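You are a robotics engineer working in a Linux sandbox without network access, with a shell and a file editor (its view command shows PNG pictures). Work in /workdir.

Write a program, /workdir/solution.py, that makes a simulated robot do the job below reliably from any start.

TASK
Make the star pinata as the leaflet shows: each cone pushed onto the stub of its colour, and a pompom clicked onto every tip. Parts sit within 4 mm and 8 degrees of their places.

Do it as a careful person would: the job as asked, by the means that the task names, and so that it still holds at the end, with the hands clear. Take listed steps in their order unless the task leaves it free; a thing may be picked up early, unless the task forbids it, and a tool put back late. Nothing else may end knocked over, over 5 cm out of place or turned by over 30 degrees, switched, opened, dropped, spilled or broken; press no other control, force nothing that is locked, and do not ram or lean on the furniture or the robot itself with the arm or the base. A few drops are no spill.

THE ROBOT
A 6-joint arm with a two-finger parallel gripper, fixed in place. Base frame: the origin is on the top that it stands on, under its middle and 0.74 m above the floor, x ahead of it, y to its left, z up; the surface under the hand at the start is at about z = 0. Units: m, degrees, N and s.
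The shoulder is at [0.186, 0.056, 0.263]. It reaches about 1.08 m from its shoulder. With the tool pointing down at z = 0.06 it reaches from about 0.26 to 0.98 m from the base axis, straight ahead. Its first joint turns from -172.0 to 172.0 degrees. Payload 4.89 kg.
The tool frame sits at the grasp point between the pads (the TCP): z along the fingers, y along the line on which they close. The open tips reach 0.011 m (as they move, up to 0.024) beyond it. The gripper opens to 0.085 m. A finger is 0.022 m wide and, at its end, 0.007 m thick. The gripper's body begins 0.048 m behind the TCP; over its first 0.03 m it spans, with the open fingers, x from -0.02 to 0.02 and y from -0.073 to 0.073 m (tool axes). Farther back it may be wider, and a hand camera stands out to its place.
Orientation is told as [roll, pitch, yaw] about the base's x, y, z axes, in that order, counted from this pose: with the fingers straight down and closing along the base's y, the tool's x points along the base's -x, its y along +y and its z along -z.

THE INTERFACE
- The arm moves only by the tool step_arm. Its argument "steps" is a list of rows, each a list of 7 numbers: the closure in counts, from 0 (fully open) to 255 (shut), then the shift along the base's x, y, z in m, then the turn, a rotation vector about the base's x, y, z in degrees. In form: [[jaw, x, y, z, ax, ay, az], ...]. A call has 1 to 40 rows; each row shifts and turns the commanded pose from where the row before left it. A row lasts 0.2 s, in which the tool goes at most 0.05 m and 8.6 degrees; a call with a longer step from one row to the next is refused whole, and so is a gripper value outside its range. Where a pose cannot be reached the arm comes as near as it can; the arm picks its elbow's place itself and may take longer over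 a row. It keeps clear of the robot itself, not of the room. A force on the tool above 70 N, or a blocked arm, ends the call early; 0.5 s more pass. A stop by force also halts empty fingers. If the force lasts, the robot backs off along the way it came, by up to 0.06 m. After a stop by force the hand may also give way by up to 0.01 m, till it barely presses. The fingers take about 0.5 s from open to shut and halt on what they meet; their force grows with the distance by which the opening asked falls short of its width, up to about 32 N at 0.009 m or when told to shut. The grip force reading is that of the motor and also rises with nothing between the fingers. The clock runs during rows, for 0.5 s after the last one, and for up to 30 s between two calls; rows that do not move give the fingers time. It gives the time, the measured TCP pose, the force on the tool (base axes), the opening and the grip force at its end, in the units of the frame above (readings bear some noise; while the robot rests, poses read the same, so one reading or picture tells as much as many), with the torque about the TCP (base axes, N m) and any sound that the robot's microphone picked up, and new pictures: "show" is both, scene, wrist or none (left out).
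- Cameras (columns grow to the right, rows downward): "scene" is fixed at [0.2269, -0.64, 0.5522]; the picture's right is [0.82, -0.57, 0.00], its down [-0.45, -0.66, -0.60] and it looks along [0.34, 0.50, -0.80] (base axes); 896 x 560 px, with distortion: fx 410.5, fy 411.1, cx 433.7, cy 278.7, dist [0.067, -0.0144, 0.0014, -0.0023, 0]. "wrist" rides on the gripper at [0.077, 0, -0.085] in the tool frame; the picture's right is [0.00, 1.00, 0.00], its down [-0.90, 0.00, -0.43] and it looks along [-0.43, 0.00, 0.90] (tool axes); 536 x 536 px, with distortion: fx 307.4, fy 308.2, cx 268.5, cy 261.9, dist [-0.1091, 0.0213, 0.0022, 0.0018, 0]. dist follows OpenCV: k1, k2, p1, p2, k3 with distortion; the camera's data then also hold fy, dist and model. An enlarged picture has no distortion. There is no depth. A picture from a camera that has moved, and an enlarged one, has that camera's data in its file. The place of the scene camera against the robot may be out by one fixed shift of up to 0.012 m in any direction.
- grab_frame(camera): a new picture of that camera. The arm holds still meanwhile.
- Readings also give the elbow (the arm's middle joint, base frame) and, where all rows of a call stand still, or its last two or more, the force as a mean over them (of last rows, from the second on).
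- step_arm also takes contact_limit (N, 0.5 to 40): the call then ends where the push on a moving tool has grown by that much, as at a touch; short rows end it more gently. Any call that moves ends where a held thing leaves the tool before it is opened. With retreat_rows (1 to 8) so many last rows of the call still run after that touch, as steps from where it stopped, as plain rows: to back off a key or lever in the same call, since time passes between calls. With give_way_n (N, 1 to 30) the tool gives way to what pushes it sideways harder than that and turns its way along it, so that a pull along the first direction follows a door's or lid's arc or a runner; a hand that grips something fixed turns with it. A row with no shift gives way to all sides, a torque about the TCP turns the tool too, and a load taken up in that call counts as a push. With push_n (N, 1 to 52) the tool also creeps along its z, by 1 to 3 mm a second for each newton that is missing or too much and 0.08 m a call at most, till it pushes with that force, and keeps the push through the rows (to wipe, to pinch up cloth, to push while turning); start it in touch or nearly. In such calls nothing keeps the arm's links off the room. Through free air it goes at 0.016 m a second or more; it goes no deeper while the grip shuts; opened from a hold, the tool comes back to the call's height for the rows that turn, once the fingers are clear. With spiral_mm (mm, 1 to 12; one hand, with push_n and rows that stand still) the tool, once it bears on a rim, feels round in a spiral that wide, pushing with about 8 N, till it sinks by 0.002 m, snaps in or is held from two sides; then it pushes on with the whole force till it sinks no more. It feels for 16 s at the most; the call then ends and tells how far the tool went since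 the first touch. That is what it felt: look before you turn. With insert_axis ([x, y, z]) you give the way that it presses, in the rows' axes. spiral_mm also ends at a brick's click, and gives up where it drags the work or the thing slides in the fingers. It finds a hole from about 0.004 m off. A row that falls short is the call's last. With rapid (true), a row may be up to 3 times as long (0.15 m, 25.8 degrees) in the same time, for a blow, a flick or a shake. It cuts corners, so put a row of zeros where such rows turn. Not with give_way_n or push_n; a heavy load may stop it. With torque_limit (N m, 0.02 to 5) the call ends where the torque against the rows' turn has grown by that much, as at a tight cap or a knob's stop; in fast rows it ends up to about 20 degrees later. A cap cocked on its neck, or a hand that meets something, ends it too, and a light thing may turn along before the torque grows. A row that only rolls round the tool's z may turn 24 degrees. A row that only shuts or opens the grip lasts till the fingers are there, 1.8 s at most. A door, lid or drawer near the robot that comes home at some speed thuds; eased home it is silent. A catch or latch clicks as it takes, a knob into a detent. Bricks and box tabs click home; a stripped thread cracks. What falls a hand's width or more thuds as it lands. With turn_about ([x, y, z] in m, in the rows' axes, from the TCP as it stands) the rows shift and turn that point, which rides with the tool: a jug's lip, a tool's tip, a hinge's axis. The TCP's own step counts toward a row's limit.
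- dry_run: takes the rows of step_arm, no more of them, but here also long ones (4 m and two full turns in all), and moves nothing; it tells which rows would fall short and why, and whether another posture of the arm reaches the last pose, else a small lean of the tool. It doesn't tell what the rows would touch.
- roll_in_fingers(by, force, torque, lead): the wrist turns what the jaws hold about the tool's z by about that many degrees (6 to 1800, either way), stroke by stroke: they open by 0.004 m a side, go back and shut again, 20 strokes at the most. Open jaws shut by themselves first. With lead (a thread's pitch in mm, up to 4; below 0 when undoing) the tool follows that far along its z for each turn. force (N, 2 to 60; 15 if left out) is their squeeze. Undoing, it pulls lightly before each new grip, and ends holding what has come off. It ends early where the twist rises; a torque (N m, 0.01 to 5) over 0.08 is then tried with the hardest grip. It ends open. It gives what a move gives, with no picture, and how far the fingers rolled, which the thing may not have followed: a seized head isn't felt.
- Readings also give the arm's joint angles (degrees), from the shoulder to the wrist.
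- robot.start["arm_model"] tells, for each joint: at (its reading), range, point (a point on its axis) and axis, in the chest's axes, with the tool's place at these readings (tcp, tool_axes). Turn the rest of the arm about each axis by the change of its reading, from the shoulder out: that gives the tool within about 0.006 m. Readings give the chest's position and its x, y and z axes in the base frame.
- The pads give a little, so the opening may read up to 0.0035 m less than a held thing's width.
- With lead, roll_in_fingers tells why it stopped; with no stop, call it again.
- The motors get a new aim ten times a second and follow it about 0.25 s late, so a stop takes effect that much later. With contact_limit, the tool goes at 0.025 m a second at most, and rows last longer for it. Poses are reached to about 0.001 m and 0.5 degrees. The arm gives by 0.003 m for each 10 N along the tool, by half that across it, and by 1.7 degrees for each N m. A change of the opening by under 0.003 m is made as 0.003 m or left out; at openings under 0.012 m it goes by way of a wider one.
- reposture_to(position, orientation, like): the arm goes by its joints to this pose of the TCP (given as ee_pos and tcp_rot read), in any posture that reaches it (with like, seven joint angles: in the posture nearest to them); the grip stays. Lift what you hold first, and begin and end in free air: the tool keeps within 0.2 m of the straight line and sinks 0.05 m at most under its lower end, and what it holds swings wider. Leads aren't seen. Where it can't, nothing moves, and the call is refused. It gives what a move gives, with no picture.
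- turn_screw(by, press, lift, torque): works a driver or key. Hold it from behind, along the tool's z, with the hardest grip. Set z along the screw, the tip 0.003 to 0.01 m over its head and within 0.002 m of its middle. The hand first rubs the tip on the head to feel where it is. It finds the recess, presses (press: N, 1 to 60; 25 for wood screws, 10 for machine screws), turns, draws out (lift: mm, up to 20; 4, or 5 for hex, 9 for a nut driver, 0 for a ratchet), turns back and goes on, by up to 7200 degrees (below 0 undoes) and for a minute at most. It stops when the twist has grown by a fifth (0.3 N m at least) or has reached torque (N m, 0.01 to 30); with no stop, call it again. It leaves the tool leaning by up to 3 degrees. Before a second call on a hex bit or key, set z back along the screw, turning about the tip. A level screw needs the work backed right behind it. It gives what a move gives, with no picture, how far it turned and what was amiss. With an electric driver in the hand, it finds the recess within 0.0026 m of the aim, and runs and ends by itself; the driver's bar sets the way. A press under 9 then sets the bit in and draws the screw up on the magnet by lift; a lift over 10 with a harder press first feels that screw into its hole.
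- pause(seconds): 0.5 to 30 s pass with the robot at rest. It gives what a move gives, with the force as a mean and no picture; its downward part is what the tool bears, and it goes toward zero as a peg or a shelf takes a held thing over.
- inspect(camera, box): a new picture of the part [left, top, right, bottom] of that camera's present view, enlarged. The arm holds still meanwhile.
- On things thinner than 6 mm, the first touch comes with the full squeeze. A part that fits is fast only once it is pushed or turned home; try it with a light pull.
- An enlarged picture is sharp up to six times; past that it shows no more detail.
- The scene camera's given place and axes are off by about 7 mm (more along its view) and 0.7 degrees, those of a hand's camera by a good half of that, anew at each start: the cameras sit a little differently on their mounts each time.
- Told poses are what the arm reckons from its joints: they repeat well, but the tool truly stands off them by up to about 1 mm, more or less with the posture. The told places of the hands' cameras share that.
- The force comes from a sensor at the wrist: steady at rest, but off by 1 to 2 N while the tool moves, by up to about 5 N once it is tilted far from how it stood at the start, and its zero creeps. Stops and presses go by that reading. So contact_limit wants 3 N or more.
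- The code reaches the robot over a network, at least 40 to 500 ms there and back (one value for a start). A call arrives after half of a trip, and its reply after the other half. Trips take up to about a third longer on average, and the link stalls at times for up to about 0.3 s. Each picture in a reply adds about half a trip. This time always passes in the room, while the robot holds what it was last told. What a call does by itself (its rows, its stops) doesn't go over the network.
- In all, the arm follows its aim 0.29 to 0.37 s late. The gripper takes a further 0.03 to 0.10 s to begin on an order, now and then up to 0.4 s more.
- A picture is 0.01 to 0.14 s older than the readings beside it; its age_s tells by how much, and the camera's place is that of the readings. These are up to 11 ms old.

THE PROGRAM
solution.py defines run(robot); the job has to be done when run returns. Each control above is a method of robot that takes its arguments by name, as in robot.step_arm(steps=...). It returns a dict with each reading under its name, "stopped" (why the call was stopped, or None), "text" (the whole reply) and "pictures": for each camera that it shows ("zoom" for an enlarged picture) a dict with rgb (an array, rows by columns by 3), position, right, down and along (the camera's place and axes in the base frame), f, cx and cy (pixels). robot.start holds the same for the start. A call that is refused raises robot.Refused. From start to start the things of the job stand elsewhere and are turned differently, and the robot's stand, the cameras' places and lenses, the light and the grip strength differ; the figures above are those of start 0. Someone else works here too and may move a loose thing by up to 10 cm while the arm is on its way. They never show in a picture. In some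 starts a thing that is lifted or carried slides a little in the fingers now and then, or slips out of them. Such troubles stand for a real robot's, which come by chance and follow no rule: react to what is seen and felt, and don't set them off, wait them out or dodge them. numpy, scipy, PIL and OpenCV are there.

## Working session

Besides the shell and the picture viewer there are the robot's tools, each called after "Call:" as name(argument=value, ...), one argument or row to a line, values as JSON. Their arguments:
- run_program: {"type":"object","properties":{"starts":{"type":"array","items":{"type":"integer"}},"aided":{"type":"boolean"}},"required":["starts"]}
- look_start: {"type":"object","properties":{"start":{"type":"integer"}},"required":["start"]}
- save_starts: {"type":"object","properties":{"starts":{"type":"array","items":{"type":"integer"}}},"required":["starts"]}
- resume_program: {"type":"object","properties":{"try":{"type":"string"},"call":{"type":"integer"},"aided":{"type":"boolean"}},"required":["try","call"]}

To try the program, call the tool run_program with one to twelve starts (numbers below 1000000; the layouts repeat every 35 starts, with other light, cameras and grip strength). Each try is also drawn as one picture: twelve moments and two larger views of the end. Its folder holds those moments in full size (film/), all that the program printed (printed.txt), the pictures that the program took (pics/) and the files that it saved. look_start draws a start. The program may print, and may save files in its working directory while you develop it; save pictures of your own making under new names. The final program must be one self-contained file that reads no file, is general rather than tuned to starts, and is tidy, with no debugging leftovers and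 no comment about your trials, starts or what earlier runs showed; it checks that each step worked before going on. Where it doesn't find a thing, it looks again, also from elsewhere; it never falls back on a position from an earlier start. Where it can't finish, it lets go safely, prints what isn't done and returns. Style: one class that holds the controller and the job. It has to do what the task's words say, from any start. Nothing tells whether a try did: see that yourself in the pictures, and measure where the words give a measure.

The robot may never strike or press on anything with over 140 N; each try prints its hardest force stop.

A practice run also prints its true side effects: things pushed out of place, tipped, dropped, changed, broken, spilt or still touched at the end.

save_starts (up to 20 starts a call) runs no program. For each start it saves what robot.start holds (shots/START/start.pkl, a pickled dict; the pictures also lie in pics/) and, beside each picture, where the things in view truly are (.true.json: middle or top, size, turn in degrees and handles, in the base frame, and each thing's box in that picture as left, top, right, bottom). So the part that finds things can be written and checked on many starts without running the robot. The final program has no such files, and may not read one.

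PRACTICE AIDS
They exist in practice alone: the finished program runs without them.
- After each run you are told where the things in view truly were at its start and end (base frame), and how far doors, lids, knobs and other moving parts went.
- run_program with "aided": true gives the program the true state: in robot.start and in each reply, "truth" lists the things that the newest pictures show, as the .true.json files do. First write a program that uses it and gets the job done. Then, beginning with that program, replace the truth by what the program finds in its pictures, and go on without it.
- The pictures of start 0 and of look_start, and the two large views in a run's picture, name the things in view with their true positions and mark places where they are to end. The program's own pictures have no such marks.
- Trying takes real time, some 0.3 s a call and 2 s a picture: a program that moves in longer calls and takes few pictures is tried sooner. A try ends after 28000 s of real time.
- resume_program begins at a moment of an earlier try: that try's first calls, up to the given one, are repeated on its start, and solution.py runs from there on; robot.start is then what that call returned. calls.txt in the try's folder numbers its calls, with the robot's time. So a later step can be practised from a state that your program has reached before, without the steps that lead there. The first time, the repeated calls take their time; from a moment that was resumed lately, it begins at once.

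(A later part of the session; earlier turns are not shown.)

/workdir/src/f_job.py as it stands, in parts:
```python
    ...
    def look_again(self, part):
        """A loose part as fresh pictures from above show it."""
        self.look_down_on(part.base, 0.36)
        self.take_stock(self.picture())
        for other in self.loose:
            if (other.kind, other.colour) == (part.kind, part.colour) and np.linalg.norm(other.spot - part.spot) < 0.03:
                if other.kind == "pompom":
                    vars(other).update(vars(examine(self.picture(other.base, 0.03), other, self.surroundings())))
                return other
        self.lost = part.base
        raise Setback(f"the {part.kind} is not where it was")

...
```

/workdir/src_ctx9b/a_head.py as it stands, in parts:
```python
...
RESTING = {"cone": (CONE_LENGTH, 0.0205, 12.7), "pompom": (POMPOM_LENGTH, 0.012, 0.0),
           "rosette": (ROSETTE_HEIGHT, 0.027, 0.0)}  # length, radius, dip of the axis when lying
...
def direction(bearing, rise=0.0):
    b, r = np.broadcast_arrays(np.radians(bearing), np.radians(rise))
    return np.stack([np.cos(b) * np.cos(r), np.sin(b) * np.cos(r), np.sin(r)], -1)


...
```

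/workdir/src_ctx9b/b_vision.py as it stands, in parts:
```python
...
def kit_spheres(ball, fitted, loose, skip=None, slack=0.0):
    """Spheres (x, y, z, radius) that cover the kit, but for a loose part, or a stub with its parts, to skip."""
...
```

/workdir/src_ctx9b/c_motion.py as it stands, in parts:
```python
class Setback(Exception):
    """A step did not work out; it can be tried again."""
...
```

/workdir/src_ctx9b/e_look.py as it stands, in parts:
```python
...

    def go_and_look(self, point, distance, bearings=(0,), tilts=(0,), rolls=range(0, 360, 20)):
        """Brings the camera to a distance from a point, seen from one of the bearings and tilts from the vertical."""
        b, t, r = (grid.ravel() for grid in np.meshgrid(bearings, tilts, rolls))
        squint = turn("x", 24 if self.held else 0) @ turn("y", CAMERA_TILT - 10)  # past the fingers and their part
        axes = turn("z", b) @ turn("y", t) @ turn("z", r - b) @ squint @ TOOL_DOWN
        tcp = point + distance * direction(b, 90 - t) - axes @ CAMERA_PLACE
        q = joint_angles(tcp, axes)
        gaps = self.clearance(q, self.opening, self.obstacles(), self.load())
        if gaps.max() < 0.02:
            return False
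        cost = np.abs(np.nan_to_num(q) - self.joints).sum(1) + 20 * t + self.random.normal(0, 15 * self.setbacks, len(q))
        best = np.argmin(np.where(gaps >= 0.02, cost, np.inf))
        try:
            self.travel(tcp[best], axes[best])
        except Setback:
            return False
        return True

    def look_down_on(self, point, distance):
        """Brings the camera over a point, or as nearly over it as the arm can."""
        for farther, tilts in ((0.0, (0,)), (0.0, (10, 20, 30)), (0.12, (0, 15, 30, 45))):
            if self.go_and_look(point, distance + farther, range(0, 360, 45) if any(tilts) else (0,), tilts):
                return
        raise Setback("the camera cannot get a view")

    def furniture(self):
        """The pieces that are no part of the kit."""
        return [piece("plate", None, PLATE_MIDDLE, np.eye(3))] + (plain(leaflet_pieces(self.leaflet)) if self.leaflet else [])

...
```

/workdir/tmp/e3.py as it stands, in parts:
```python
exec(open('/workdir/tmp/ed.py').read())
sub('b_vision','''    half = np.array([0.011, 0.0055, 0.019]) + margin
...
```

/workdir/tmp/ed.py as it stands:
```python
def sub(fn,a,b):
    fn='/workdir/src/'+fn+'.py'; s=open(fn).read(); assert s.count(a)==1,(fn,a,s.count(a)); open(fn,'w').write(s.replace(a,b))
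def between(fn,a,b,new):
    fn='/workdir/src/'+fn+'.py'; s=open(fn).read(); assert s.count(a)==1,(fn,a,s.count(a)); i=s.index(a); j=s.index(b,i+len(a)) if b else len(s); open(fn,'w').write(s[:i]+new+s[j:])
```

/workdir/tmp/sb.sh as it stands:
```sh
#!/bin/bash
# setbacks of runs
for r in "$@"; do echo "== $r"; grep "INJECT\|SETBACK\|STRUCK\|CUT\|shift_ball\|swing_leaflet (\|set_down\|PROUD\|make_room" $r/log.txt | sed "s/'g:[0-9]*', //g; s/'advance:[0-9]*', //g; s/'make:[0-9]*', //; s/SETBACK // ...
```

Call:
run_program(
  starts=[68,80,54,55,56,57],
)

```text
start 68: the program ran to its end; ended at 1483 s after 1068 calls; force stops 0; side effects: none; picture: runs/049_start68/film.png
truly, at the start (base frame, m): pinata ball middle [0.502, -0.273, 0.092], turned -102.0 degrees; red cone middle [0.734, -0.297, 0.05], turned -154.0 degrees; yellow cone middle [0.379, -0.328, 0.05], turned -7.0 degrees; blue cone middle [0.876, -0.252, 0.05], turned -83.0 degrees; orange cone middle [0.261, -0.531, 0.05], turned 99.0 degrees; green cone middle [0.964, -0.489, 0.05], turned -60.0 degrees; purple cone middle [0.35, -0.248, 0.05], turned -166.0 degrees; pink cone middle [0.631, -0.463, 0.05], turned -61.0 degrees; gold rosette middle [0.415, -0.462, 0.005], turned 61.0 degrees; white pompom middle [0.348, -0.554, 0.013], turned -27.0 degrees; white pompom middle [0.13, -0.455, 0.013], turned -35.0 degrees; white pompom middle [0.218, -0.469, 0.013], turned -164.0 degrees; white pompom middle [0.537, -0.547, 0.013], turned 53.0 degrees; white pompom middle [0.791, -0.442, 0.013], turned -23.0 degrees; white pompom middle [0.814, -0.302, 0.013], turned -120.0 degrees; white pompom middle [0.855, -0.476, 0.013], turned -37.0 degrees
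truly, at the end (base frame, m): pinata ball middle [0.546, -0.34, 0.092], turned -122.0 degrees; red cone middle [0.491, -0.429, 0.117], turned -28.0 degrees; yellow cone middle [0.596, -0.432, 0.117], turned -125.0 degrees; blue cone middle [0.652, -0.342, 0.117], turned -106.0 degrees; orange cone middle [0.602, -0.25, 0.117], turned 136.0 degrees; green cone middle [0.498, -0.246, 0.117], turned 28.0 degrees; purple cone middle [0.442, -0.336, 0.117], turned 120.0 degrees; pink cone middle [0.547, -0.34, 0.213], turned -49.0 degrees; gold rosette middle [0.547, -0.34, 0.159], turned 72.0 degrees; white pompom middle [0.547, -0.34, 0.264], turned 72.0 degrees; white pompom middle [0.629, -0.206, 0.123], turned -25.0 degrees; white pompom middle [0.703, -0.343, 0.124], turned 90.0 degrees; white pompom middle [0.475, -0.2, 0.124], turned 40.0 degrees; white pompom middle [0.39, -0.335, 0.125], turned 91.0 degrees; white pompom middle [0.621, -0.477, 0.125], turned -173.0 degrees; white pompom middle [0.464, -0.473, 0.123], turned 150.0 degrees
fitted 15 clicked 7 setbacks 2 pics 187 cpu 68

start 80: the program ran to its end; ended at 1916 s after 1215 calls; force stops 0; side effects: none; picture: runs/049_start80/film.png
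truly, at the start (base frame, m): pinata ball middle [0.767, -0.249, 0.092], turned -164.0 degrees; red cone middle [1.055, -0.17, 0.05], turned 78.0 degrees; yellow cone middle [0.477, -0.183, 0.05], turned 144.0 degrees; blue cone middle [0.585, -0.262, 0.05], turned 4.0 degrees; orange cone middle [0.284, -0.493, 0.05], turned -40.0 degrees; green cone middle [0.604, -0.176, 0.05], turned -143.0 degrees; purple cone middle [0.257, -0.228, 0.05], turned 73.0 degrees; pink cone middle [1.053, -0.318, 0.05], turned -34.0 degrees; gold rosette middle [0.309, -0.396, 0.005], turned -51.0 degrees; white pompom middle [0.566, -0.413, 0.013], turned 55.0 degrees; white pompom middle [0.093, -0.428, 0.013], turned -176.0 degrees; white pompom middle [0.509, -0.448, 0.013], turned 49.0 degrees; white pompom middle [0.669, -0.403, 0.013], turned 139.0 degrees; white pompom middle [0.629, -0.512, 0.013], turned -28.0 degrees; white pompom middle [0.958, -0.375, 0.013], turned 137.0 degrees; white pompom middle [0.75, -0.371, 0.013], turned -21.0 degrees
truly, at the end (base frame, m): pinata ball middle [0.602, -0.308, 0.092], turned -172.0 degrees; red cone middle [0.498, -0.321, 0.117], turned -87.0 degrees; yellow cone middle [0.563, -0.406, 0.117], turned -18.0 degrees; blue cone middle [0.666, -0.391, 0.117], turned 7.0 degrees; orange cone middle [0.707, -0.292, 0.117], turned 109.0 degrees; green cone middle [0.643, -0.211, 0.117], turned 146.0 degrees; purple cone middle [0.538, -0.225, 0.117], turned 44.0 degrees; pink cone middle [0.603, -0.308, 0.213], turned -22.0 degrees; gold rosette middle [0.603, -0.308, 0.159], turned -19.0 degrees; white pompom middle [0.697, -0.432, 0.125], turned 33.0 degrees; white pompom middle [0.447, -0.327, 0.123], turned -82.0 degrees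; white pompom middle [0.603, -0.308, 0.264], turned 61.0 degrees; white pompom middle [0.663, -0.164, 0.124], turned 152.0 degrees; white pompom middle [0.508, -0.184, 0.125], turned 32.0 degrees; white pompom middle [0.545, -0.454, 0.123], turned -19.0 degrees; white pompom middle [0.757, -0.284, 0.124], turned -71.0 degrees
fitted 15 clicked 7 setbacks 4 pics 218 cpu 102

start 54: the program ran to its end; ended at 1363 s after 1014 calls; force stops 0; side effects: none; picture: runs/049_start54/film.png
truly, at the start (base frame, m): pinata ball middle [0.565, -0.366, 0.092], turned -54.0 degrees; red cone middle [0.733, -0.314, 0.05], turned 71.0 degrees; yellow cone middle [0.128, -0.438, 0.05], turned 55.0 degrees; blue cone middle [0.995, -0.366, 0.05], turned -103.0 degrees; orange cone middle [0.357, -0.451, 0.05], turned 7.0 degrees; green cone middle [0.64, -0.532, 0.05], turned 1.0 degrees; purple cone middle [0.217, -0.281, 0.05], turned -139.0 degrees; pink cone middle [0.857, -0.497, 0.05], turned 84.0 degrees; gold rosette middle [0.387, -0.2, 0.005], turned 34.0 degrees; white pompom middle [0.328, -0.308, 0.013], turned -14.0 degrees; white pompom middle [0.474, -0.538, 0.013], turned 106.0 degrees; white pompom middle [0.536, -0.506, 0.013], turned -127.0 degrees; white pompom middle [0.836, -0.178, 0.013], turned -134.0 degrees; white pompom middle [0.766, -0.562, 0.013], turned -116.0 degrees; white pompom middle [0.724, -0.218, 0.013], turned -59.0 degrees; white pompom middle [0.757, -0.413, 0.013], turned -92.0 degrees
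truly, at the end (base frame, m): pinata ball middle [0.566, -0.367, 0.092], turned -66.0 degrees; red cone middle [0.608, -0.463, 0.117], turned 166.0 degrees; yellow cone middle [0.67, -0.378, 0.117], turned -84.0 degrees; blue cone middle [0.627, -0.281, 0.117], turned -25.0 degrees; orange cone middle [0.523, -0.271, 0.117], turned 26.0 degrees; green cone middle [0.461, -0.356, 0.117], turned 88.0 degrees; purple cone middle [0.503, -0.452, 0.117], turned 161.0 degrees; pink cone middle [0.565, -0.367, 0.213], turned 85.0 degrees; gold rosette middle [0.566, -0.367, 0.159], turned 30.0 degrees; white pompom middle [0.472, -0.493, 0.124], turned -34.0 degrees; white pompom middle [0.565, -0.367, 0.264], turned 119.0 degrees; white pompom middle [0.41, -0.35, 0.123], turned -64.0 degrees; white pompom middle [0.502, -0.224, 0.125], turned -166.0 degrees; white pompom middle [0.656, -0.239, 0.124], turned -39.0 degrees; white pompom middle [0.721, -0.382, 0.124], turned 81.0 degrees; white pompom middle [0.629, -0.51, 0.124], turned -171.0 degrees
fitted 15 clicked 7 setbacks 1 pics 178 cpu 48

start 55: the program ran to its end; ended at 1561 s after 1098 calls; force stops 0; side effects: none; picture: runs/049_start55/film.png
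truly, at the start (base frame, m): pinata ball middle [0.628, -0.261, 0.092], turned 128.0 degrees; red cone middle [0.587, -0.478, 0.05], turned -82.0 degrees; yellow cone middle [0.254, -0.266, 0.05], turned 107.0 degrees; blue cone middle [0.934, -0.35, 0.05], turned 164.0 degrees; orange cone middle [0.354, -0.339, 0.05], turned 117.0 degrees; green cone middle [0.82, -0.284, 0.05], turned -70.0 degrees; purple cone middle [0.469, -0.407, 0.05], turned 151.0 degrees; pink cone middle [0.86, -0.391, 0.05], turned 96.0 degrees; gold rosette middle [0.341, -0.252, 0.005], turned -2.0 degrees; white pompom middle [0.458, -0.285, 0.013], turned 171.0 degrees; white pompom middle [0.454, -0.206, 0.013], turned 100.0 degrees; white pompom middle [0.104, -0.36, 0.013], turned -39.0 degrees; white pompom middle [0.665, -0.428, 0.013], turned -113.0 degrees; white pompom middle [0.914, -0.158, 0.013], turned -133.0 degrees; white pompom middle [0.951, -0.27, 0.013], turned 28.0 degrees; white pompom middle [0.724, -0.434, 0.013], turned 49.0 degrees
truly, at the end (base frame, m): pinata ball middle [0.58, -0.324, 0.092], turned 118.0 degrees; red cone middle [0.532, -0.23, 0.117], turned 17.0 degrees; yellow cone middle [0.474, -0.318, 0.117], turned -103.0 degrees; blue cone middle [0.524, -0.413, 0.117], turned 144.0 degrees; orange cone middle [0.628, -0.417, 0.117], turned -122.0 degrees; green cone middle [0.685, -0.329, 0.117], turned 77.0 degrees; purple cone middle [0.636, -0.235, 0.117], turned 148.0 degrees; pink cone middle [0.58, -0.324, 0.213], turned 109.0 degrees; gold rosette middle [0.58, -0.324, 0.159], turned 24.0 degrees; white pompom middle [0.509, -0.184, 0.124], turned 18.0 degrees; white pompom middle [0.663, -0.191, 0.123], turned 148.0 degrees;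 white pompom middle [0.423, -0.315, 0.124], turned 80.0 degrees; white pompom middle [0.736, -0.332, 0.123], turned 77.0 degrees; white pompom middle [0.497, -0.457, 0.124], turned -23.0 degrees; white pompom middle [0.652, -0.462, 0.125], turned 21.0 degrees; white pompom middle [0.58, -0.324, 0.264], turned 52.0 degrees
fitted 15 clicked 7 setbacks 4 pics 192 cpu 66

start 56: the program ran to its end; ended at 1445 s after 984 calls; force stops 0; side effects: none; picture: runs/049_start56/film.png
truly, at the start (base frame, m): pinata ball middle [0.441, -0.381, 0.092], turned -21.0 degrees; red cone middle [0.778, -0.323, 0.05], turned -110.0 degrees; yellow cone middle [0.33, -0.077, 0.05], turned 149.0 degrees; blue cone middle [0.668, -0.397, 0.05], turned 4.0 degrees; orange cone middle [0.352, -0.204, 0.05], turned -135.0 degrees; green cone middle [0.536, -0.126, 0.05], turned -64.0 degrees; purple cone middle [0.54, -0.228, 0.05], turned -107.0 degrees; pink cone middle [0.668, -0.251, 0.05], turned -105.0 degrees; gold rosette middle [0.428, -0.08, 0.005], turned -102.0 degrees; white pompom middle [0.192, -0.27, 0.013], turned -114.0 degrees; white pompom middle [0.416, -0.239, 0.013], turned -171.0 degrees; white pompom middle [0.658, -0.335, 0.013], turned 168.0 degrees; white pompom middle [0.883, -0.174, 0.013], turned -119.0 degrees; white pompom middle [0.805, -0.42, 0.013], turned 57.0 degrees; white pompom middle [0.641, -0.188, 0.013], turned 79.0 degrees; white pompom middle [0.945, -0.074, 0.013], turned -18.0 degrees
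truly, at the end (base frame, m): pinata ball middle [0.445, -0.388, 0.092], turned -24.0 degrees; red cone middle [0.541, -0.43, 0.117], turned 34.0 degrees; yellow cone middle [0.531, -0.326, 0.117], turned 80.0 degrees; blue cone middle [0.433, -0.283, 0.117], turned 8.0 degrees; orange cone middle [0.348, -0.345, 0.117], turned -33.0 degrees; green cone middle [0.36, -0.45, 0.117], turned -51.0 degrees; purple cone middle [0.456, -0.492, 0.117], turned -80.0 degrees; pink cone middle [0.444, -0.387, 0.213], turned -125.0 degrees; gold rosette middle [0.444, -0.387, 0.159], turned -132.0 degrees; white pompom middle [0.588, -0.451, 0.125], turned 78.0 degrees; white pompom middle [0.573, -0.297, 0.124], turned -50.0 degrees; white pompom middle [0.461, -0.544, 0.123], turned -159.0 degrees; white pompom middle [0.427, -0.232, 0.125], turned -151.0 degrees; white pompom middle [0.444, -0.387, 0.264], turned 36.0 degrees; white pompom middle [0.319, -0.48, 0.124], turned 115.0 degrees; white pompom middle [0.301, -0.324, 0.123], turned -81.0 degrees
fitted 15 clicked 7 setbacks 0 pics 169 cpu 45

start 57: the program ran to its end; ended at 1582 s after 1017 calls; force stops 0; side effects: none; picture: runs/049_start57/film.png
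truly, at the start (base frame, m): pinata ball middle [0.258, 0.618, 0.092], turned -171.0 degrees; red cone middle [0.397, 0.445, 0.05], turned 111.0 degrees; yellow cone middle [0.389, 0.177, 0.05], turned -51.0 degrees; blue cone middle [0.032, 0.486, 0.05], turned 73.0 degrees; orange cone middle [0.081, 0.253, 0.05], turned -158.0 degrees; green cone middle [0.055, 0.604, 0.05], turned -120.0 degrees; purple cone middle [0.193, 0.491, 0.05], turned -66.0 degrees; pink cone middle [0.258, 0.817, 0.05], turned -159.0 degrees; gold rosette middle [0.227, 0.115, 0.005], turned 31.0 degrees; white pompom middle [0.369, 0.039, 0.013], turned -54.0 degrees; white pompom middle [0.252, 0.335, 0.013], turned -42.0 degrees; white pompom middle [0.133, 0.459, 0.013], turned -61.0 degrees; white pompom middle [0.37, 0.91, 0.013], turned 99.0 degrees; white pompom middle [0.309, 0.74, 0.013], turned 133.0 degrees; white pompom middle [0.1, 0.774, 0.013], turned -137.0 degrees; white pompom middle [0.177, 0.849, 0.013], turned 53.0 degrees
truly, at the end (base frame, m): pinata ball middle [0.255, 0.611, 0.092], turned -142.0 degrees; red cone middle [0.173, 0.545, 0.117], turned 173.0 degrees; yellow cone middle [0.269, 0.506, 0.117], turned 141.0 degrees; blue cone middle [0.353, 0.572, 0.117], turned -107.0 degrees; orange cone middle [0.338, 0.676, 0.117], turned -48.0 degrees; green cone middle [0.241, 0.715, 0.117], turned 12.0 degrees; purple cone middle [0.157, 0.649, 0.117], turned -101.0 degrees; pink cone middle [0.256, 0.611, 0.213], turned -161.0 degrees; gold rosette middle [0.256, 0.611, 0.159], turned 89.0 degrees; white pompom middle [0.379, 0.707, 0.123], turned 130.0 degrees; white pompom middle [0.401, 0.553, 0.124], turned -25.0 degrees; white pompom middle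 [0.275, 0.455, 0.123], turned -175.0 degrees; white pompom middle [0.234, 0.766, 0.123], turned 13.0 degrees; white pompom middle [0.256, 0.611, 0.264], turned -99.0 degrees; white pompom middle [0.109, 0.667, 0.123], turned 66.0 degrees; white pompom middle [0.133, 0.512, 0.124], turned -52.0 degrees
fitted 15 clicked 7 setbacks 0 pics 178 cpu 49
```

```bash
cd /workdir; tmp/sb.sh runs/049_start* | uniq -f1 -c
```

```text
      1 == runs/049_start54
      1 [120] CUT [-32.8  76.9  36.4 142.4  76.7 155.6] stopped in row 1: the held thing left the tool; the commanded pose is now the measured one ['stopped i
      1 [120] the arm was stopped on its way ['relocate:1821', 'set_down:1626', 'travel:1108']
      1 [134] CUT [-85.4  36.  104.9 107.4  87.2   4.2] stopped in row 7: the force on the tool changed by as much as was asked; the commanded pose now lies o
      1 [137] set_down -> [241.7, -428.1]
      1 [144] shift_ball (True, [564.6, -366.1], 306, 'to', [564.6, -366.1], 296, 17.8)
      1 [1274] set_down -> [776.2, -242.9]
      1 == runs/049_start55
      1 [102] shift_ball (True, [628.1, -260.5], 128, 'to', [588.1, -320.5], 118, 17.8)
      1 [130]   make_room cpu 8
      1 [241] set_down -> [736.2, -245.0]
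      2 [964] the pompom has not clicked ['click:1766']
      1 [1019] CUT [-72.2  46.6 146.9 216.2  53.9 125.2] None ["out of reach, approached as far as the arm can: row 4 (row 4: the arm would meet the robot's b
      1 [1019] the hand was stopped on its way in ['relocate:1819', 'pick:1565', 'settle:997']
      1 [1330] the pompom has slipped from the fingers ['travel:1107', 'send:1975', 'send:966', 'note:959']
      1 [1381] set_down -> [804.5, -201.7]
      1 == runs/049_start56
      1 [988] CUT [-15.   38.8 114.9 111.8 123.8 -31.6] stopped in row 16: the force on the tool changed by as much as was asked; the commanded pose now lies 
      1 [992] set_down -> [413.7, -105.1]
      1 == runs/049_start57
      1 [140] shift_ball (True, [259.3, 618.9], 189, 'to', [259.3, 618.9], 219, 17.8)
      1 [202] set_down -> [181.8, 721.7]
      1 [208] shift_ball (True, [260.2, 620.6], 219, 'to', [260.2, 600.6], 219, 17.8)
      1 == runs/049_start68
      1 [97] swing_leaflet ([490.5, -135.6], np.float64(1.7), 0.0, np.float64(10.5))
      1 [161] shift_ball (True, [502.6, -273.5], 258, 'to', [542.6, -333.5], 238, 17.8)
      1 [195]   make_room cpu 15
      1 [843] the pompom is not where it was ['fetch:1882', 'pick:1560']
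      1 [1308] the pompom has slipped from the fingers ['travel:1107', 'send:1975', 'send:966', 'note:959']
      1 == runs/049_start80
      1 [134] set_down -> [679.5, -339.6]
      1 [141] shift_ball (True, [765.0, -249.7], 196, 'to', [725.0, -209.7], 206, 17.8)
      1 [221] set_down -> [798.3, -363.5]
      1 [265] CUT [-75.4  39.1 114.8 111.4  56.4  31.1] stopped in row 16: the force on the tool changed by as much as was asked; the commanded pose now lies 
      1 [268] set_down -> [418.6, -290.1]
      1 [268]   make_room cpu 12
      1 [316] set_down -> [516.2, -330.3]
      1 [316]   make_room cpu 9
      1 [323] shift_ball (True, [723.9, -208.9], 206, 'to', [603.9, -308.9], 186, 17.8)
      1 [1170] the fingers have missed the pompom ['fetch:1882', 'pick:1568']
      1 [1382] no pompom can be reached ['fetch:1881', 'choose:1310']
      1 [1421] set_down -> [445.5, -422.0]
      1 [1435] no pompom can be reached ['fetch:1881', 'choose:1310']
      1 [1473] set_down -> [642.9, -476.8]
      1 [1782] no pompom can be reached ['fetch:1881', 'choose:1310']
      1 [1822] set_down -> [430.4, -435.6]
```

View /workdir/runs/049_start80/film.png

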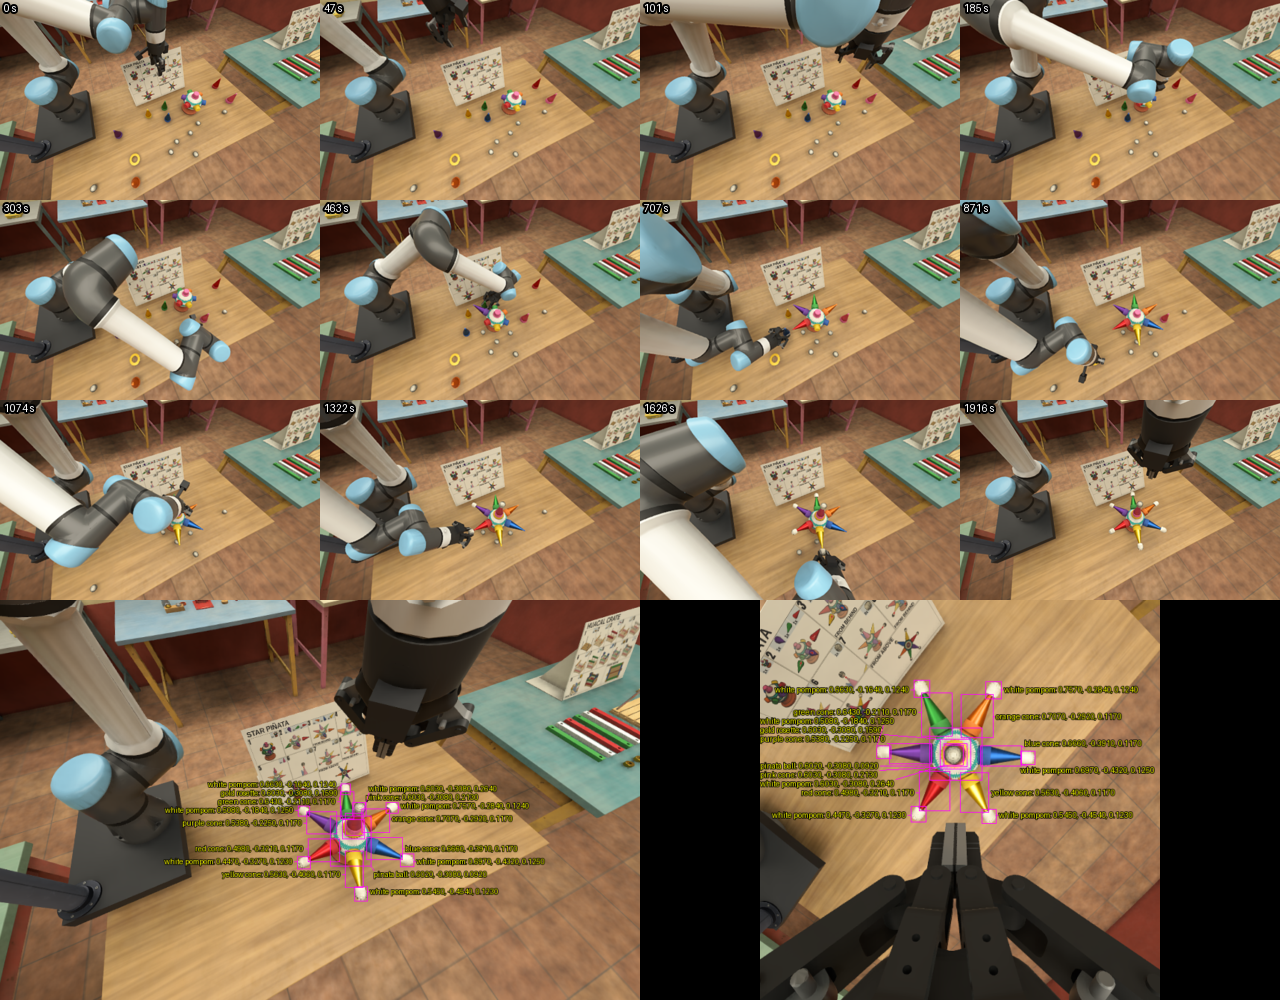

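```bash
cd /workdir && grep -n -B6 -A8 "held thing left" runs/049_start54/log.txt | cut -c1-330 | head -40; echo ======; awk -F'[][]' '$2>=1150 && $2<=1480' runs/049_start80/log.txt | cut -c1-170
```

```text
9-[50] look_at_ball -> (12, [562.8, -365.7], 305.9, 15)
10-[93] calibrate -> ([3.4, -2.5, -4.7], array([-0.11, -0.2 ,  0.13]))
11-[101] look_at_ball -> (23, [564.5, -366.0], 305.8, 15)
12-[107] pick ('cone', 'blue', 'upright', [994.3, -365.6], 34, ())
13-[111]   refit 25 [-0.3, -1.3] share 0.81 upright 0
14-[119] pick -> (0.038, 3.5)
15:[120] CUT [-32.8  76.9  36.4 142.4  76.7 155.6] stopped in row 1: the held thing left the tool; the commanded pose is now the measured one ['wrist_force: [-1.1, -0.9, 1.0]', 'gripper_width: 0.0376', 'grip_force: 2.3', 'stopped in row 1: the held thing left the tool; the commanded pose is now the measured one']
16-[120] SETBACK the arm was stopped on its way ['relocate:1821', 'g:2007', 'set_down:1626', 'travel:1108']
17-[120] ---- call 83 fitted 0 clicked 0
18-[127] look_at_ball -> (27, [564.4, -365.8], 305.8, 14)
19-[134] CUT [-85.4  36.  104.9 107.4  87.2   4.2] stopped in row 7: the force on the tool changed by as much as was asked; the commanded pose now lies on the row's line, as far along as the tool got ['wrist_force: [-0.6, -1.8, 0.2]', 'gripper_width: 0.0384', 'grip_force: 3.4', "stopped in row 7: the force on the tool changed by
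20-[137] set_down -> [241.7, -428.1]
21-[137] ---- call 92 fitted 0 clicked 0
22-[144] look_at_ball -> (29, [564.6, -366.1], 305.8, 15)
23-[144] shift_ball (True, [564.6, -366.1], 306, 'to', [564.6, -366.1], 296, 17.8)
======
[1150] look_at_ball -> (120, [605.1, -306.6], 185.2, 6)
[1157]   examine 122 [627.6, -512.5] upright 0
[1157] pick ('pompom', 'white', 'upright', [627.6, -512.5], 42, ('purple',))
[1162]   refit 123 [-0.8, 0.2] share 0.92 upright 0
[1170] SETBACK the fingers have missed the pompom ['advance:1915', 'fetch:1882', 'g:2007', 'pick:1568']
[1174] ---- call 732 fitted 9 clicked 1
[1181] look_at_ball -> (125, [605.1, -307.0], 185.2, 7)
[1188]   examine 127 [686.8, -503.7] upright 0
[1188] pick ('pompom', 'white', 'upright', [686.8, -503.7], 42, ('purple',))
[1192]   refit 128 [-0.7, 0.2] share 0.92 upright 0
[1202] pick -> (0.0236, 19.7)
[1202] fit ('pompom', 'purple')
[1204]   rings 129 [-0.8, -0.9] 0.21
[1216]   fit_piece purple [130, 131] shift [-1.6, 0.9, 2.4] tilt 0.8 share 0.93
[1218]   rings 132 [-0.0, 0.4] 0.22
[1246]   slide 12.6/11.0 True end(h,v) [-0.7, 0.0] 16(-0.7,0.0):3.8(-0.2,0.2)
[1250] ---- call 782 fitted 10 clicked 1
[1258] look_at_ball -> (134, [605.5, -306.8], 185.1, 5)
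[1258] click ('purple', 0.006)
[1270] heard snap
[1270] ---- call 794 fitted 10 clicked 2
[1277] look_at_ball -> (136, [610.8, -314.2], 185.2, 5)
[1286]   examine 138 [91.4, -427.9] upright 0
[1286] pick ('pompom', 'white', 'upright', [91.4, -427.9], 42, ('red',))
[1291]   refit 139 [-0.1, 0.3] share 0.83 upright 0
[1302] pick -> (0.0236, 19.3)
[1302] fit ('pompom', 'red')
[1303]   rings 140 [-0.8, -0.6] 0.21
[1314]   fit_piece red [141, 142] shift [-1.4, 0.0, 1.5] tilt 0.0 share 0.79
[1316]   rings 143 [0.8, 0.7] 0.19
[1347]   slide 12.5/11.0 True end(h,v) [0.5, 0.1] 16(0.5,0.1):4.0(0.2,0.7)
[1350] ---- call 847 fitted 11 clicked 2
[1358] look_at_ball -> (145, [610.9, -314.1], 185.2, 4)
[1358] click ('red', 0.006)
[1369] heard snap
[1369] ---- call 859 fitted 11 clicked 3
[1376] look_at_ball -> (147, [617.3, -313.6], 185.0, 4)
[1382]   examine 149 [519.4, -327.9] lying 208
[1382] SETBACK no pompom can be reached ['advance:2000', 'advance:1915', 'fetch:1881', 'choose:1310']
[1382] ---- call 869 fitted 11 clicked 3
[1389] look_at_ball -> (151, [616.9, -313.6], 184.9, 4)
[1395]   examine 153 [509.8, -327.2] lying 323
[1395] pick ('pompom', 'white', 'upright', [513.0, -329.5], 52, ())
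[1406]   refit 154 [1.6, -1.8] share 0.89 upright 0
[1412] pick -> (0.0236, 19.4)
[1421] set_down -> [445.5, -422.0]
[1421] ---- call 890 fitted 11 clicked 3
[1429] look_at_ball -> (156, [616.8, -313.4], 185.0, 4)
[1435]   examine 158 [672.5, -404.3] lying 171
[1435] SETBACK no pompom can be reached ['advance:2000', 'advance:1915', 'fetch:1881', 'choose:1310']
[1435] ---- call 900 fitted 11 clicked 3
[1442] look_at_ball -> (160, [617.0, -313.5], 185.0, 4)
[1448]   examine 162 [666.1, -398.2] lying 283
[1448] pick ('pompom', 'white', 'upright', [666.9, -402.0], 52, ())
[1453]   refit 163 [0.6, -2.3] share 0.88 upright 0
[1463] pick -> (0.024, 19.5)
[1473] set_down -> [642.9, -476.8]
[1473] ---- call 925 fitted 11 clicked 3
[1480] look_at_ball -> (165, [617.0, -313.4], 185.0, 4)
```

```bash
cd /workdir && awk -F'[][]' '($2>=930 && $2<=1060) || ($2>=1300 && $2<=1400)' runs/049_start55/log.txt | cut -c1-260; echo =====; awk -F'[][]' '($2>=825 && $2<=870) || ($2>=1290 && $2<=1345)' runs/049_start68/log.txt | cut -c1-170
```

```text
[943]   slide 10.5/11.0 True end(h,v) [-0.5, 0.8] 14(-0.5,0.8):4.4(-0.1,0.2)
[946] ---- call 678 fitted 10 clicked 1
[954] look_at_ball -> (115, [586.9, -320.3], 117.3, 5)
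[954] click ('green', 0.006)
[964] SETBACK the pompom has not clicked ['advance:2000', 'advance:1911', 'g:2007', 'click:1766']
[964] ---- call 690 fitted 10 clicked 1
[970] look_at_ball -> (117, [584.9, -319.8], 117.0, 5)
[970] click ('green', 0.009000000000000001)
[980] SETBACK the pompom has not clicked ['advance:2000', 'advance:1911', 'g:2007', 'click:1766']
[980] ---- call 702 fitted 10 clicked 1
[985] look_at_ball -> (119, [579.1, -319.6], 117.1, 5)
[985] click ('green', 0.012)
[998] heard snap
[998] ---- call 714 fitted 10 clicked 2
[1004] look_at_ball -> (121, [568.3, -318.8], 117.2, 5)
[1010]   examine 123 [457.1, -284.7] upright 0
[1010] pick ('pompom', 'white', 'upright', [457.1, -284.7], 42, ())
[1017]   refit 124 [0.1, 0.1] share 0.82 upright 0
[1019] CUT [-72.2  46.6 146.9 216.2  53.9 125.2] None ['wrist_force: [-0.9, -0.8, 0.0]', 'gripper_width: 0.04', 'grip_force: 0.0', "out of reach, approached as far as the arm can: row 4 (row 4: the arm would meet the robot's body; short by 0.007 m and 0.0 degr
[1019] SETBACK the hand was stopped on its way in ['relocate:1819', 'g:2007', 'pick:1565', 'settle:997']
[1022] ---- call 731 fitted 10 clicked 2
[1031] look_at_ball -> (126, [568.6, -318.7], 117.1, 5)
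[1036]   examine 128 [453.7, -205.6] upright 0
[1036] pick ('pompom', 'white', 'upright', [453.7, -205.6], 52, ('purple',))
[1042]   refit 129 [-0.0, 0.2] share 0.85 upright 0
[1049] pick -> (0.0241, 17.7)
[1049] fit ('pompom', 'purple')
[1050]   rings 130 [0.2, 0.6] 0.28
[1302] heard snap
[1302] ---- call 917 fitted 13 clicked 5
[1308] look_at_ball -> (159, [578.1, -341.4], 116.6, 2)
[1314]   examine 161 [951.4, -269.8] upright 0
[1314] pick ('pompom', 'white', 'upright', [951.4, -269.8], 31, ('blue',))
[1318]   refit 162 [-1.0, 0.4] share 0.81 upright 0
[1327] pick -> (0.0235, 17.5)
[1327] fit ('pompom', 'blue')
[1328]   rings 163 [-0.0, 0.3] 0.24
[1330] SETBACK the pompom has slipped from the fingers ['travel:1107', 'send:1975', 'send:966', 'note:959']
[1330] ---- call 941 fitted 13 clicked 5
[1336] look_at_ball -> (165, [578.3, -341.2], 116.6, 2)
[1342]   examine 167 [879.5, -263.8] lying -7
[1342] pick ('pompom', 'white', 'lying', [879.5, -263.8], 90, ('blue',))
[1354]   refit 168 [0.8, 0.0] share 0.80 lying -6
[1363] pick -> (0.0235, 18.0)
[1381] set_down -> [804.5, -201.7]
[1381] ---- call 968 fitted 13 clicked 5
[1387] look_at_ball -> (170, [578.4, -341.2], 116.5, 2)
[1394]   examine 172 [913.6, -158.3] upright 0
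[1394] pick ('pompom', 'white', 'upright', [913.6, -158.3], 31, ('blue',))
=====
[825]   slide 19.3/20.0 True end(h,v) [-1.3, 0.4] 3(-0.6,-0.1):0.7(-0.8,-0.1) 5(-0.8,0.1):1.5(-1.1,1.6) 8(-1.0,0.7):0.9(-0.5,-1.1) 10(-1.0,0.6):1.1(-0.3,-0.5) 11(-1.2,0.5
[828] ---- call 574 fitted 8 clicked 0
[834] look_at_ball -> (99, [545.5, -335.2], 238.0, 7)
[840]   examine 101 [792.6, -442.8] upright 0
[840] pick ('pompom', 'white', 'upright', [792.6, -442.8], 42, ('pink',))
[843]   refit 102 [0.0, 0.0] share 0.00 upright 0
[843] SETBACK the pompom is not where it was ['advance:1915', 'fetch:1882', 'g:2007', 'pick:1560']
[843] ---- call 587 fitted 8 clicked 0
[850] look_at_ball -> (104, [545.6, -335.1], 237.9, 7)
[856]   examine 106 [349.9, -554.9] upright 0
[856] pick ('pompom', 'white', 'upright', [349.9, -554.9], 42, ('pink',))
[860]   refit 107 [-0.5, 0.5] share 0.93 upright 0
[866] pick -> (0.0239, 25.5)
[866] fit ('pompom', 'pink')
[867]   rings 108 [0.8, -0.3] 0.23
[1291]   examine 161 [219.0, -470.5] upright 0
[1291] pick ('pompom', 'white', 'upright', [219.0, -470.5], 52, ('blue',))
[1297]   refit 162 [0.4, 0.5] share 0.94 upright 0
[1305] pick -> (0.0239, 25.6)
[1305] fit ('pompom', 'blue')
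[1306]   rings 163 [0.6, 0.2] 0.27
[1308] SETBACK the pompom has slipped from the fingers ['travel:1107', 'send:1975', 'send:966', 'note:959']
[1308] ---- call 936 fitted 13 clicked 5
[1315] look_at_ball -> (165, [554.5, -334.5], 237.0, 2)
[1321]   examine 167 [229.7, -498.8] upright 0
[1321] pick ('pompom', 'white', 'upright', [229.7, -498.8], 52, ('blue',))
[1325]   refit 168 [-0.0, 0.8] share 0.97 upright 0
[1334] pick -> (0.0236, 20.9)
[1334] fit ('pompom', 'blue')
[1335]   rings 169 [0.9, 0.3] 0.25
[1345]   fit_piece blue [170, 171] shift [0.7, 1.7, 1.4] tilt 0.9 share 0.79
```

```bash
cd /workdir && cat tmp/sh2.py; awk -F'[][]' '$2>=1765 && $2<=1830' runs/049_start80/log.txt | cut -c1-170; python tmp/sh2.py 4 320 049_80 148r 149 153 154 157r 158 162 163
```

```text
import sys,glob; exec(open('/workdir/tmp/dev.py').read())
cols,size=int(sys.argv[1]),int(sys.argv[2]); ims=[]
for a in sys.argv[3:]:
    if '_' in a: run=a.replace('_','_start'); continue
    raw=a.endswith('r'); n=a.rstrip('r')
    f=[] if raw else glob.glob(f'/workdir/runs/{run}/v{int(n):03d}_*.jpg'); ims.append(cv2.imread(f[0]) if f else cv2.imdecode(pickle.load(open(f'/workdir/runs/{run}/v{int(n):03d}.pkl','rb'))['rgb'],1)[:,:,::-1].copy()); cv2.putText(ims[-1],run[9:]+':'+n,(5,25),0,.8,(0,255,255),2)
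sheet(ims,cols,size,'/workdir/tmp/a.png')
[1768] heard snap
[1768] ---- call 1116 fitted 14 clicked 6
[1775] look_at_ball -> (198, [605.9, -315.6], 185.1, 1)
[1782]   examine 200 [563.5, -410.0] lying 225
[1782] SETBACK no pompom can be reached ['advance:2000', 'advance:1915', 'fetch:1881', 'choose:1310']
[1782] ---- call 1126 fitted 14 clicked 6
[1788] look_at_ball -> (202, [606.2, -315.7], 185.1, 1)
[1795]   examine 204 [560.7, -412.7] inverted 270
[1795] pick ('pompom', 'white', 'upright', [560.7, -413.9], 52, ())
[1801]   refit 205 [3.4, 0.6] share 0.87 upright 0
[1812] pick -> (0.024, 20.0)
[1822] set_down -> [430.4, -435.6]
[1822] ---- call 1151 fitted 14 clicked 6
[1829] look_at_ball -> (207, [605.8, -315.6], 185.1, 1)
```

View /workdir/tmp/a.png

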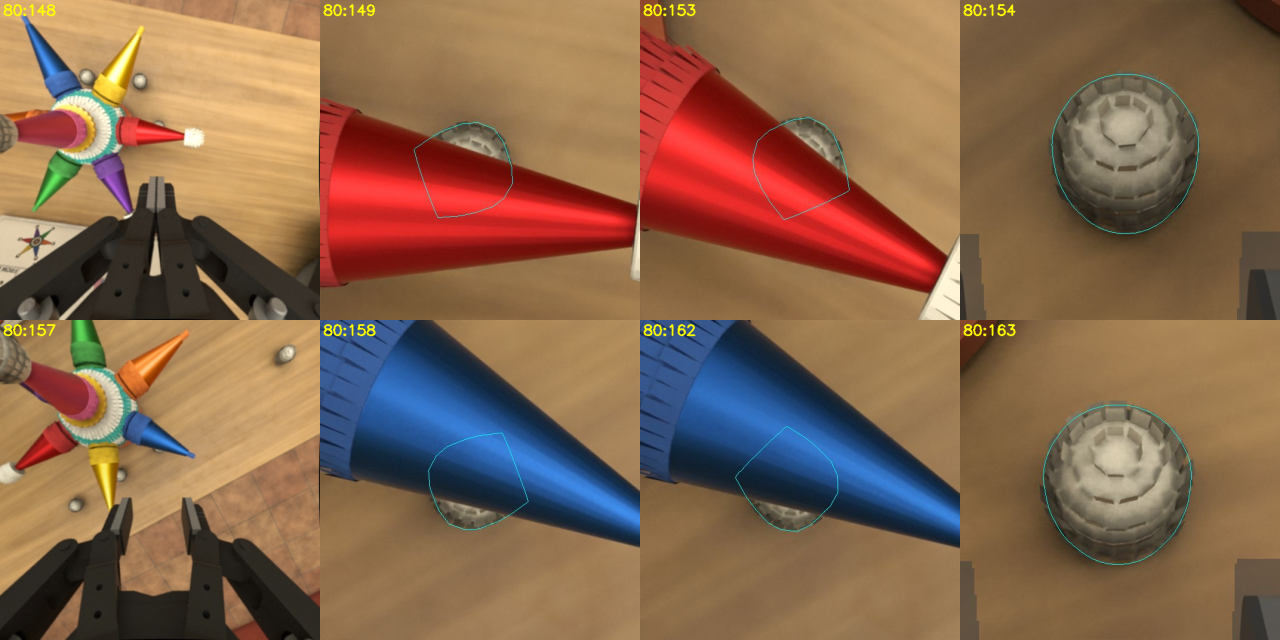

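```bash
cd /workdir && python - <<'E'
exec(open('/workdir/tmp/ed.py').read())
sub('e_look','''    def go_and_look(self, point, distance, bearings=(0,), tilts=(0,), rolls=range(0, 360, 20)):
        """Brings the camera to a distance from a point, seen from one of the bearings and tilts from the vertical."""
''','''    def go_and_look(self, point, distance, bearings=(0,), tilts=(0,), rolls=range(0, 360, 20), unhidden=0.0):
        """Brings the camera to a distance from a point, seen from one of the bearings and tilts from the vertical.

        The star must not hide what lies within the radius 'unhidden' of the point."""
''')
sub('e_look','''        if gaps.max() < 0.02:
            return False
        cost =''','''        if unhidden:
            star = kit_spheres(self.ball, self.fitted, []) - (*point, 0)
            ahead = np.maximum(direction(b, 90 - t) @ star[:, :3].T, 0)
            gaps[((star[:, :3] ** 2).sum(1) - ahead ** 2 < (star[:, 3] + unhidden) ** 2).any(1)] = -1.0
        if gaps.max() < 0.02:
            return False
        cost =''')
between('e_look','    def look_down_on(self','    def furniture(self','''    def look_down_on(self, point, distance, radius=0.0):
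        """Brings the camera over a point, or as nearly over it as the arm can. If the point is that of a thing with
        a radius, it looks past the star where there is a way to."""
        for unhidden in sorted({radius, 0.0}, reverse=True):
            for farther, tilts in ((0.0, (0,)), (0.0, (10, 20, 30)), (0.12, (0, 15, 30, 45))):
                bearings = range(0, 360, 45) if any(tilts) else (0,)
                if self.go_and_look(point, distance + farther, bearings, tilts, unhidden=unhidden):
                    return
        raise Setback("the camera cannot get a view")

''')
sub('f_job','''        self.look_down_on(part.base, 0.36)
''','''        length, radius, _ = RESTING[part.kind]
        self.look_down_on(part.base + 0.35 * length * part.axis, 0.36, radius)
''')
E
sed -n '/def go_and_look/,/def furniture/p' src/e_look.py; cat tmp/ksim.py | head -80
```

```text
    def go_and_look(self, point, distance, bearings=(0,), tilts=(0,), rolls=range(0, 360, 20), unhidden=0.0):
        """Brings the camera to a distance from a point, seen from one of the bearings and tilts from the vertical.

        The star must not hide what lies within the radius 'unhidden' of the point."""
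        b, t, r = (grid.ravel() for grid in np.meshgrid(bearings, tilts, rolls))
        squint = turn("x", 24 if self.held else 0) @ turn("y", CAMERA_TILT - 10)  # past the fingers and their part
        axes = turn("z", b) @ turn("y", t) @ turn("z", r - b) @ squint @ TOOL_DOWN
        tcp = point + distance * direction(b, 90 - t) - axes @ CAMERA_PLACE
        q = joint_angles(tcp, axes)
        gaps = self.clearance(q, self.opening, self.obstacles(), self.load())
        if unhidden:
            star = kit_spheres(self.ball, self.fitted, []) - (*point, 0)
            ahead = np.maximum(direction(b, 90 - t) @ star[:, :3].T, 0)
            gaps[((star[:, :3] ** 2).sum(1) - ahead ** 2 < (star[:, 3] + unhidden) ** 2).any(1)] = -1.0
        if gaps.max() < 0.02:
            return False
        cost = np.abs(np.nan_to_num(q) - self.joints).sum(1) + 20 * t + self.random.normal(0, 15 * self.setbacks, len(q))
        best = np.argmin(np.where(gaps >= 0.02, cost, np.inf))
        try:
            self.travel(tcp[best], axes[best])
        except Setback:
            return False
        return True

    def look_down_on(self, point, distance, radius=0.0):
        """Brings the camera over a point, or as nearly over it as the arm can. If the point is that of a thing with
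        a radius, it looks past the star where there is a way to."""
        for unhidden in sorted({radius, 0.0}, reverse=True):
            for farther, tilts in ((0.0, (0,)), (0.0, (10, 20, 30)), (0.12, (0, 15, 30, 45))):
                bearings = range(0, 360, 45) if any(tilts) else (0,)
                if self.go_and_look(point, distance + farther, bearings, tilts, unhidden=unhidden):
                    return
        raise Setback("the camera cannot get a view")

    def furniture(self):
# kinematic simulation with faked vision: finds planning dead ends
import sys,time,pickle,traceback
exec(open('/workdir/tmp/fake.py').read())
LF=pickle.load(open('/workdir/tmp/leaflets2.pkl','rb'))
class Bot:
    def __init__(b,st):
        b.start=pickle.load(open(f'/workdir/shots/{st}/start.pkl','rb')); b.tcp=np.array(b.start['ee_pos'],float)
        b.axes=Rotation.from_euler('xyz',b.start['tcp_rot'],degrees=True).as_matrix()@TOOL_DOWN; b.t=0; b.w=.0853; b.grip=None; b.calls=0; b.bad=0
        b.q=np.delete(np.array(b.start['joint angles'],float),2)
    def reading(b):
        q=joint_angles(b.tcp,b.axes)
        if np.isnan(q).any(): b.bad+=1; b.sim.ev('NAN POSE',[f.name for f in traceback.extract_stack()[-7:-2]])
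        else: b.q=q
        held=b.grip and b.w<GRIPS[b.grip].width
        return {'time':b.t,'ee_pos':b.tcp.copy(),'tcp_rot':Rotation.from_matrix(b.axes@TOOL_DOWN).as_euler('xyz',degrees=True),'gripper_width':GRIPS[b.grip].width if held else b.w,'grip_force':8. if held else 0.,'joint angles':np.insert(b.q,2,0),'wrist_force':[0,0,0],'stopped':None,'text':''}
    def step_arm(b,steps,**k):
        b.calls+=1
        for r in steps:
            b.w=FULL_OPENING*(1-r[0]/255); b.tcp=b.tcp+r[1:4]; b.axes=Rotation.from_rotvec(r[4:],degrees=True).as_matrix()@b.axes; b.t+=.2
        b.t+=.5; return b.reading()
    def pause(b,seconds): b.t+=seconds; return b.reading()
import os; DROP=float(os.environ.get('DROP',0))
def examine(view,part,others):
    t=getattr(part,'true',part); return Record(**{k:getattr(t,k) for k in 'kind colour base axis spot posture bearing'.split()})
def refit(views,part,*a): return part,1.
def refit_ball(views,ball,*a): return ball,1.
class Sim(Pinata):
    def __init__(s,st,seed,kick=0.):
        b=Bot(st); super().__init__(b); b.sim=s; s.st=st; s.events=[]; s.rng=np.random.default_rng(100*seed+st); s.kick=kick; s.slow=0
        t=L[st][0]; s.ball=ball_at([*t['centre'][:2],t['yaw']]); s.leaflet=Record(**LF[st]); s.calibrated=True
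        s.loose=[resting(q['name'].split()[1],{'gold':'yellow'}.get(q['name'].split()[0],q['name'].split()[0]),q['centre'],'upright') for q in L[st][1:]]
        corners = s.leaflet.foot + [(-0.2, 0, 0), (0.2, 0, 0), (0, 0.15, 0)] @ turn("z", s.leaflet.bearing).T
        s.ground = [point[:2] for point in (*corners, *(s.ball.centre + 0.053 * direction(range(0, 360, 30))))]
        for part in s.loose: s.ground += [part.spot + step[:2] for step in 0.02 * direction(range(0, 360, 90))]
        for k,c in s.missing():
            for _ in range(999):
                p=s.rng.choice(s.free_spots(s.ball.centre,.04))
                if np.linalg.norm((p-s.ball.centre)[:2])>.13 and min(np.linalg.norm(p[:2]-q.spot) for q in s.loose)>.08: break
            s.loose.append(resting(k,c,p,'upright'))
        for p in s.loose: p.score,p.range,p.time=.9,.6,0
    def ev(s,*a): s.events.append((len(s.fitted),)+a)
    def picture(s,*a): s.robot.t+=1; return Record()
    def take_stock(s,v):
        for p in s.loose:
            if np.linalg.norm(p.spot-s.tcp[:2])<.25: p.range,p.time=.4,s.reading['time']
    def survey(s,*a): return []
    def look_at_ball(s):
        if s.rng.random()<s.kick: s.disturb()
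        s.look_down_on(s.ball.centre,0.52 if s.fitted else 0.44)
    def disturb(s):
        for _ in range(50):
            g=Record(centre=s.ball.centre+s.rng.uniform(.03,.1)*direction(s.rng.uniform(0,360)),bearing=s.ball.bearing+s.rng.uniform(-15,15))
            if not s.barring(g,[s.leaflet]+s.loose) and s.inland([g.centre])[0]>.03: s.ev('kick',*(1e3*(g.centre-s.ball.centre)[:2]).astype(int).tolist()); s.ball=g; return
    def check_star(s,v): pass
    def stands_proud(s,v,stub): return False
    def measure_held(s): pass
    def pick(s,part,held,stub=None):
        s.robot.grip=part.kind; s.ev('pick',part.kind,held.lean); super().pick(part,held,stub)
    def swing_leaflet(s,l,t):
        s.ev('SWING',t); g=swung_back(l,s.swung,t); s.robot.grip=None; super().swing_leaflet(l,t); s.leaflet=g
    def measure_seat(s,stub,tcp,axes):
        seat=seat_of(s.ball,s.held.kind,stub)
        for place in s.sight_poses(tcp,axes,seat): s.travel(place,axes)
        if s.rng.random()<DROP: s.drop()
        return seat
    def drop(s):
        h=s.held; s.held=None; s.robot.grip=None
        for _ in range(200):
            spot=s.tcp[:2]+s.rng.normal(0,.07,2); p=resting(h.kind,h.colour,spot,'upright' if h.kind=='rosette' else 'inverted' if h.kind=='pompom' and s.rng.random()<.25 else 'lying',s.rng.uniform(0,360))
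            S=part_spheres(p.kind,p.base,p.axis); O=kit_spheres(s.ball,set(),s.loose)
            if s.inland([spot])[0]>0 and (leaflet_distance(s.leaflet,S[:,:3])-S[:,3]).min()>0 and (np.linalg.norm(S[:,None,:3]-O[:,:3],axis=-1)-O[:,3]-S[:,3:]).min()>-.003: break
        p.score,p.range,p.time=.9,.6,0; p.true=Record(**vars(p)); s.ev('drop',h.kind,p.posture[:3],round(1e3*np.linalg.norm(spot-s.ball.centre[:2])))
        if h.kind=='pompom': vars(p).update(vars(resting(p.kind,p.colour,p.spot,'upright')))
        s.loose.append(p); raise Setback('not clicked')
    def push_on(s,seat,axes,limit):
        s.settle(seat.end-seat.depth*seat.axis-axes@s.held.base,axes); return True
    def set_down(s,*a): s.ev('DOWN',s.held.kind,s.held.stub); super().set_down(*a)
    def press(s,stub,f): super().press(stub,f); s.sounds='snap'
    def tap(s,stub):
        super().tap(stub); ax=stub_end(s.ball,stub)[1]*(1,1,0)
```

```bash
cd /workdir && cp runs/049_start80/s0859.pkl tmp/resume.pkl && ./build.sh src/z_debug.py && sed -n 855,862p runs/049_start80/calls.txt | cut -c1-100
```

```text
2088 solution.py
855 1364.2 s step_arm
856 1365.3 s step_arm
857 1366.4 s step_arm
858 1367.5 s step_arm
859 1369.0 s step_arm
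860 1372.5 s step_arm
861 1373.7 s pause
862 1374.0 s grab_frame
```

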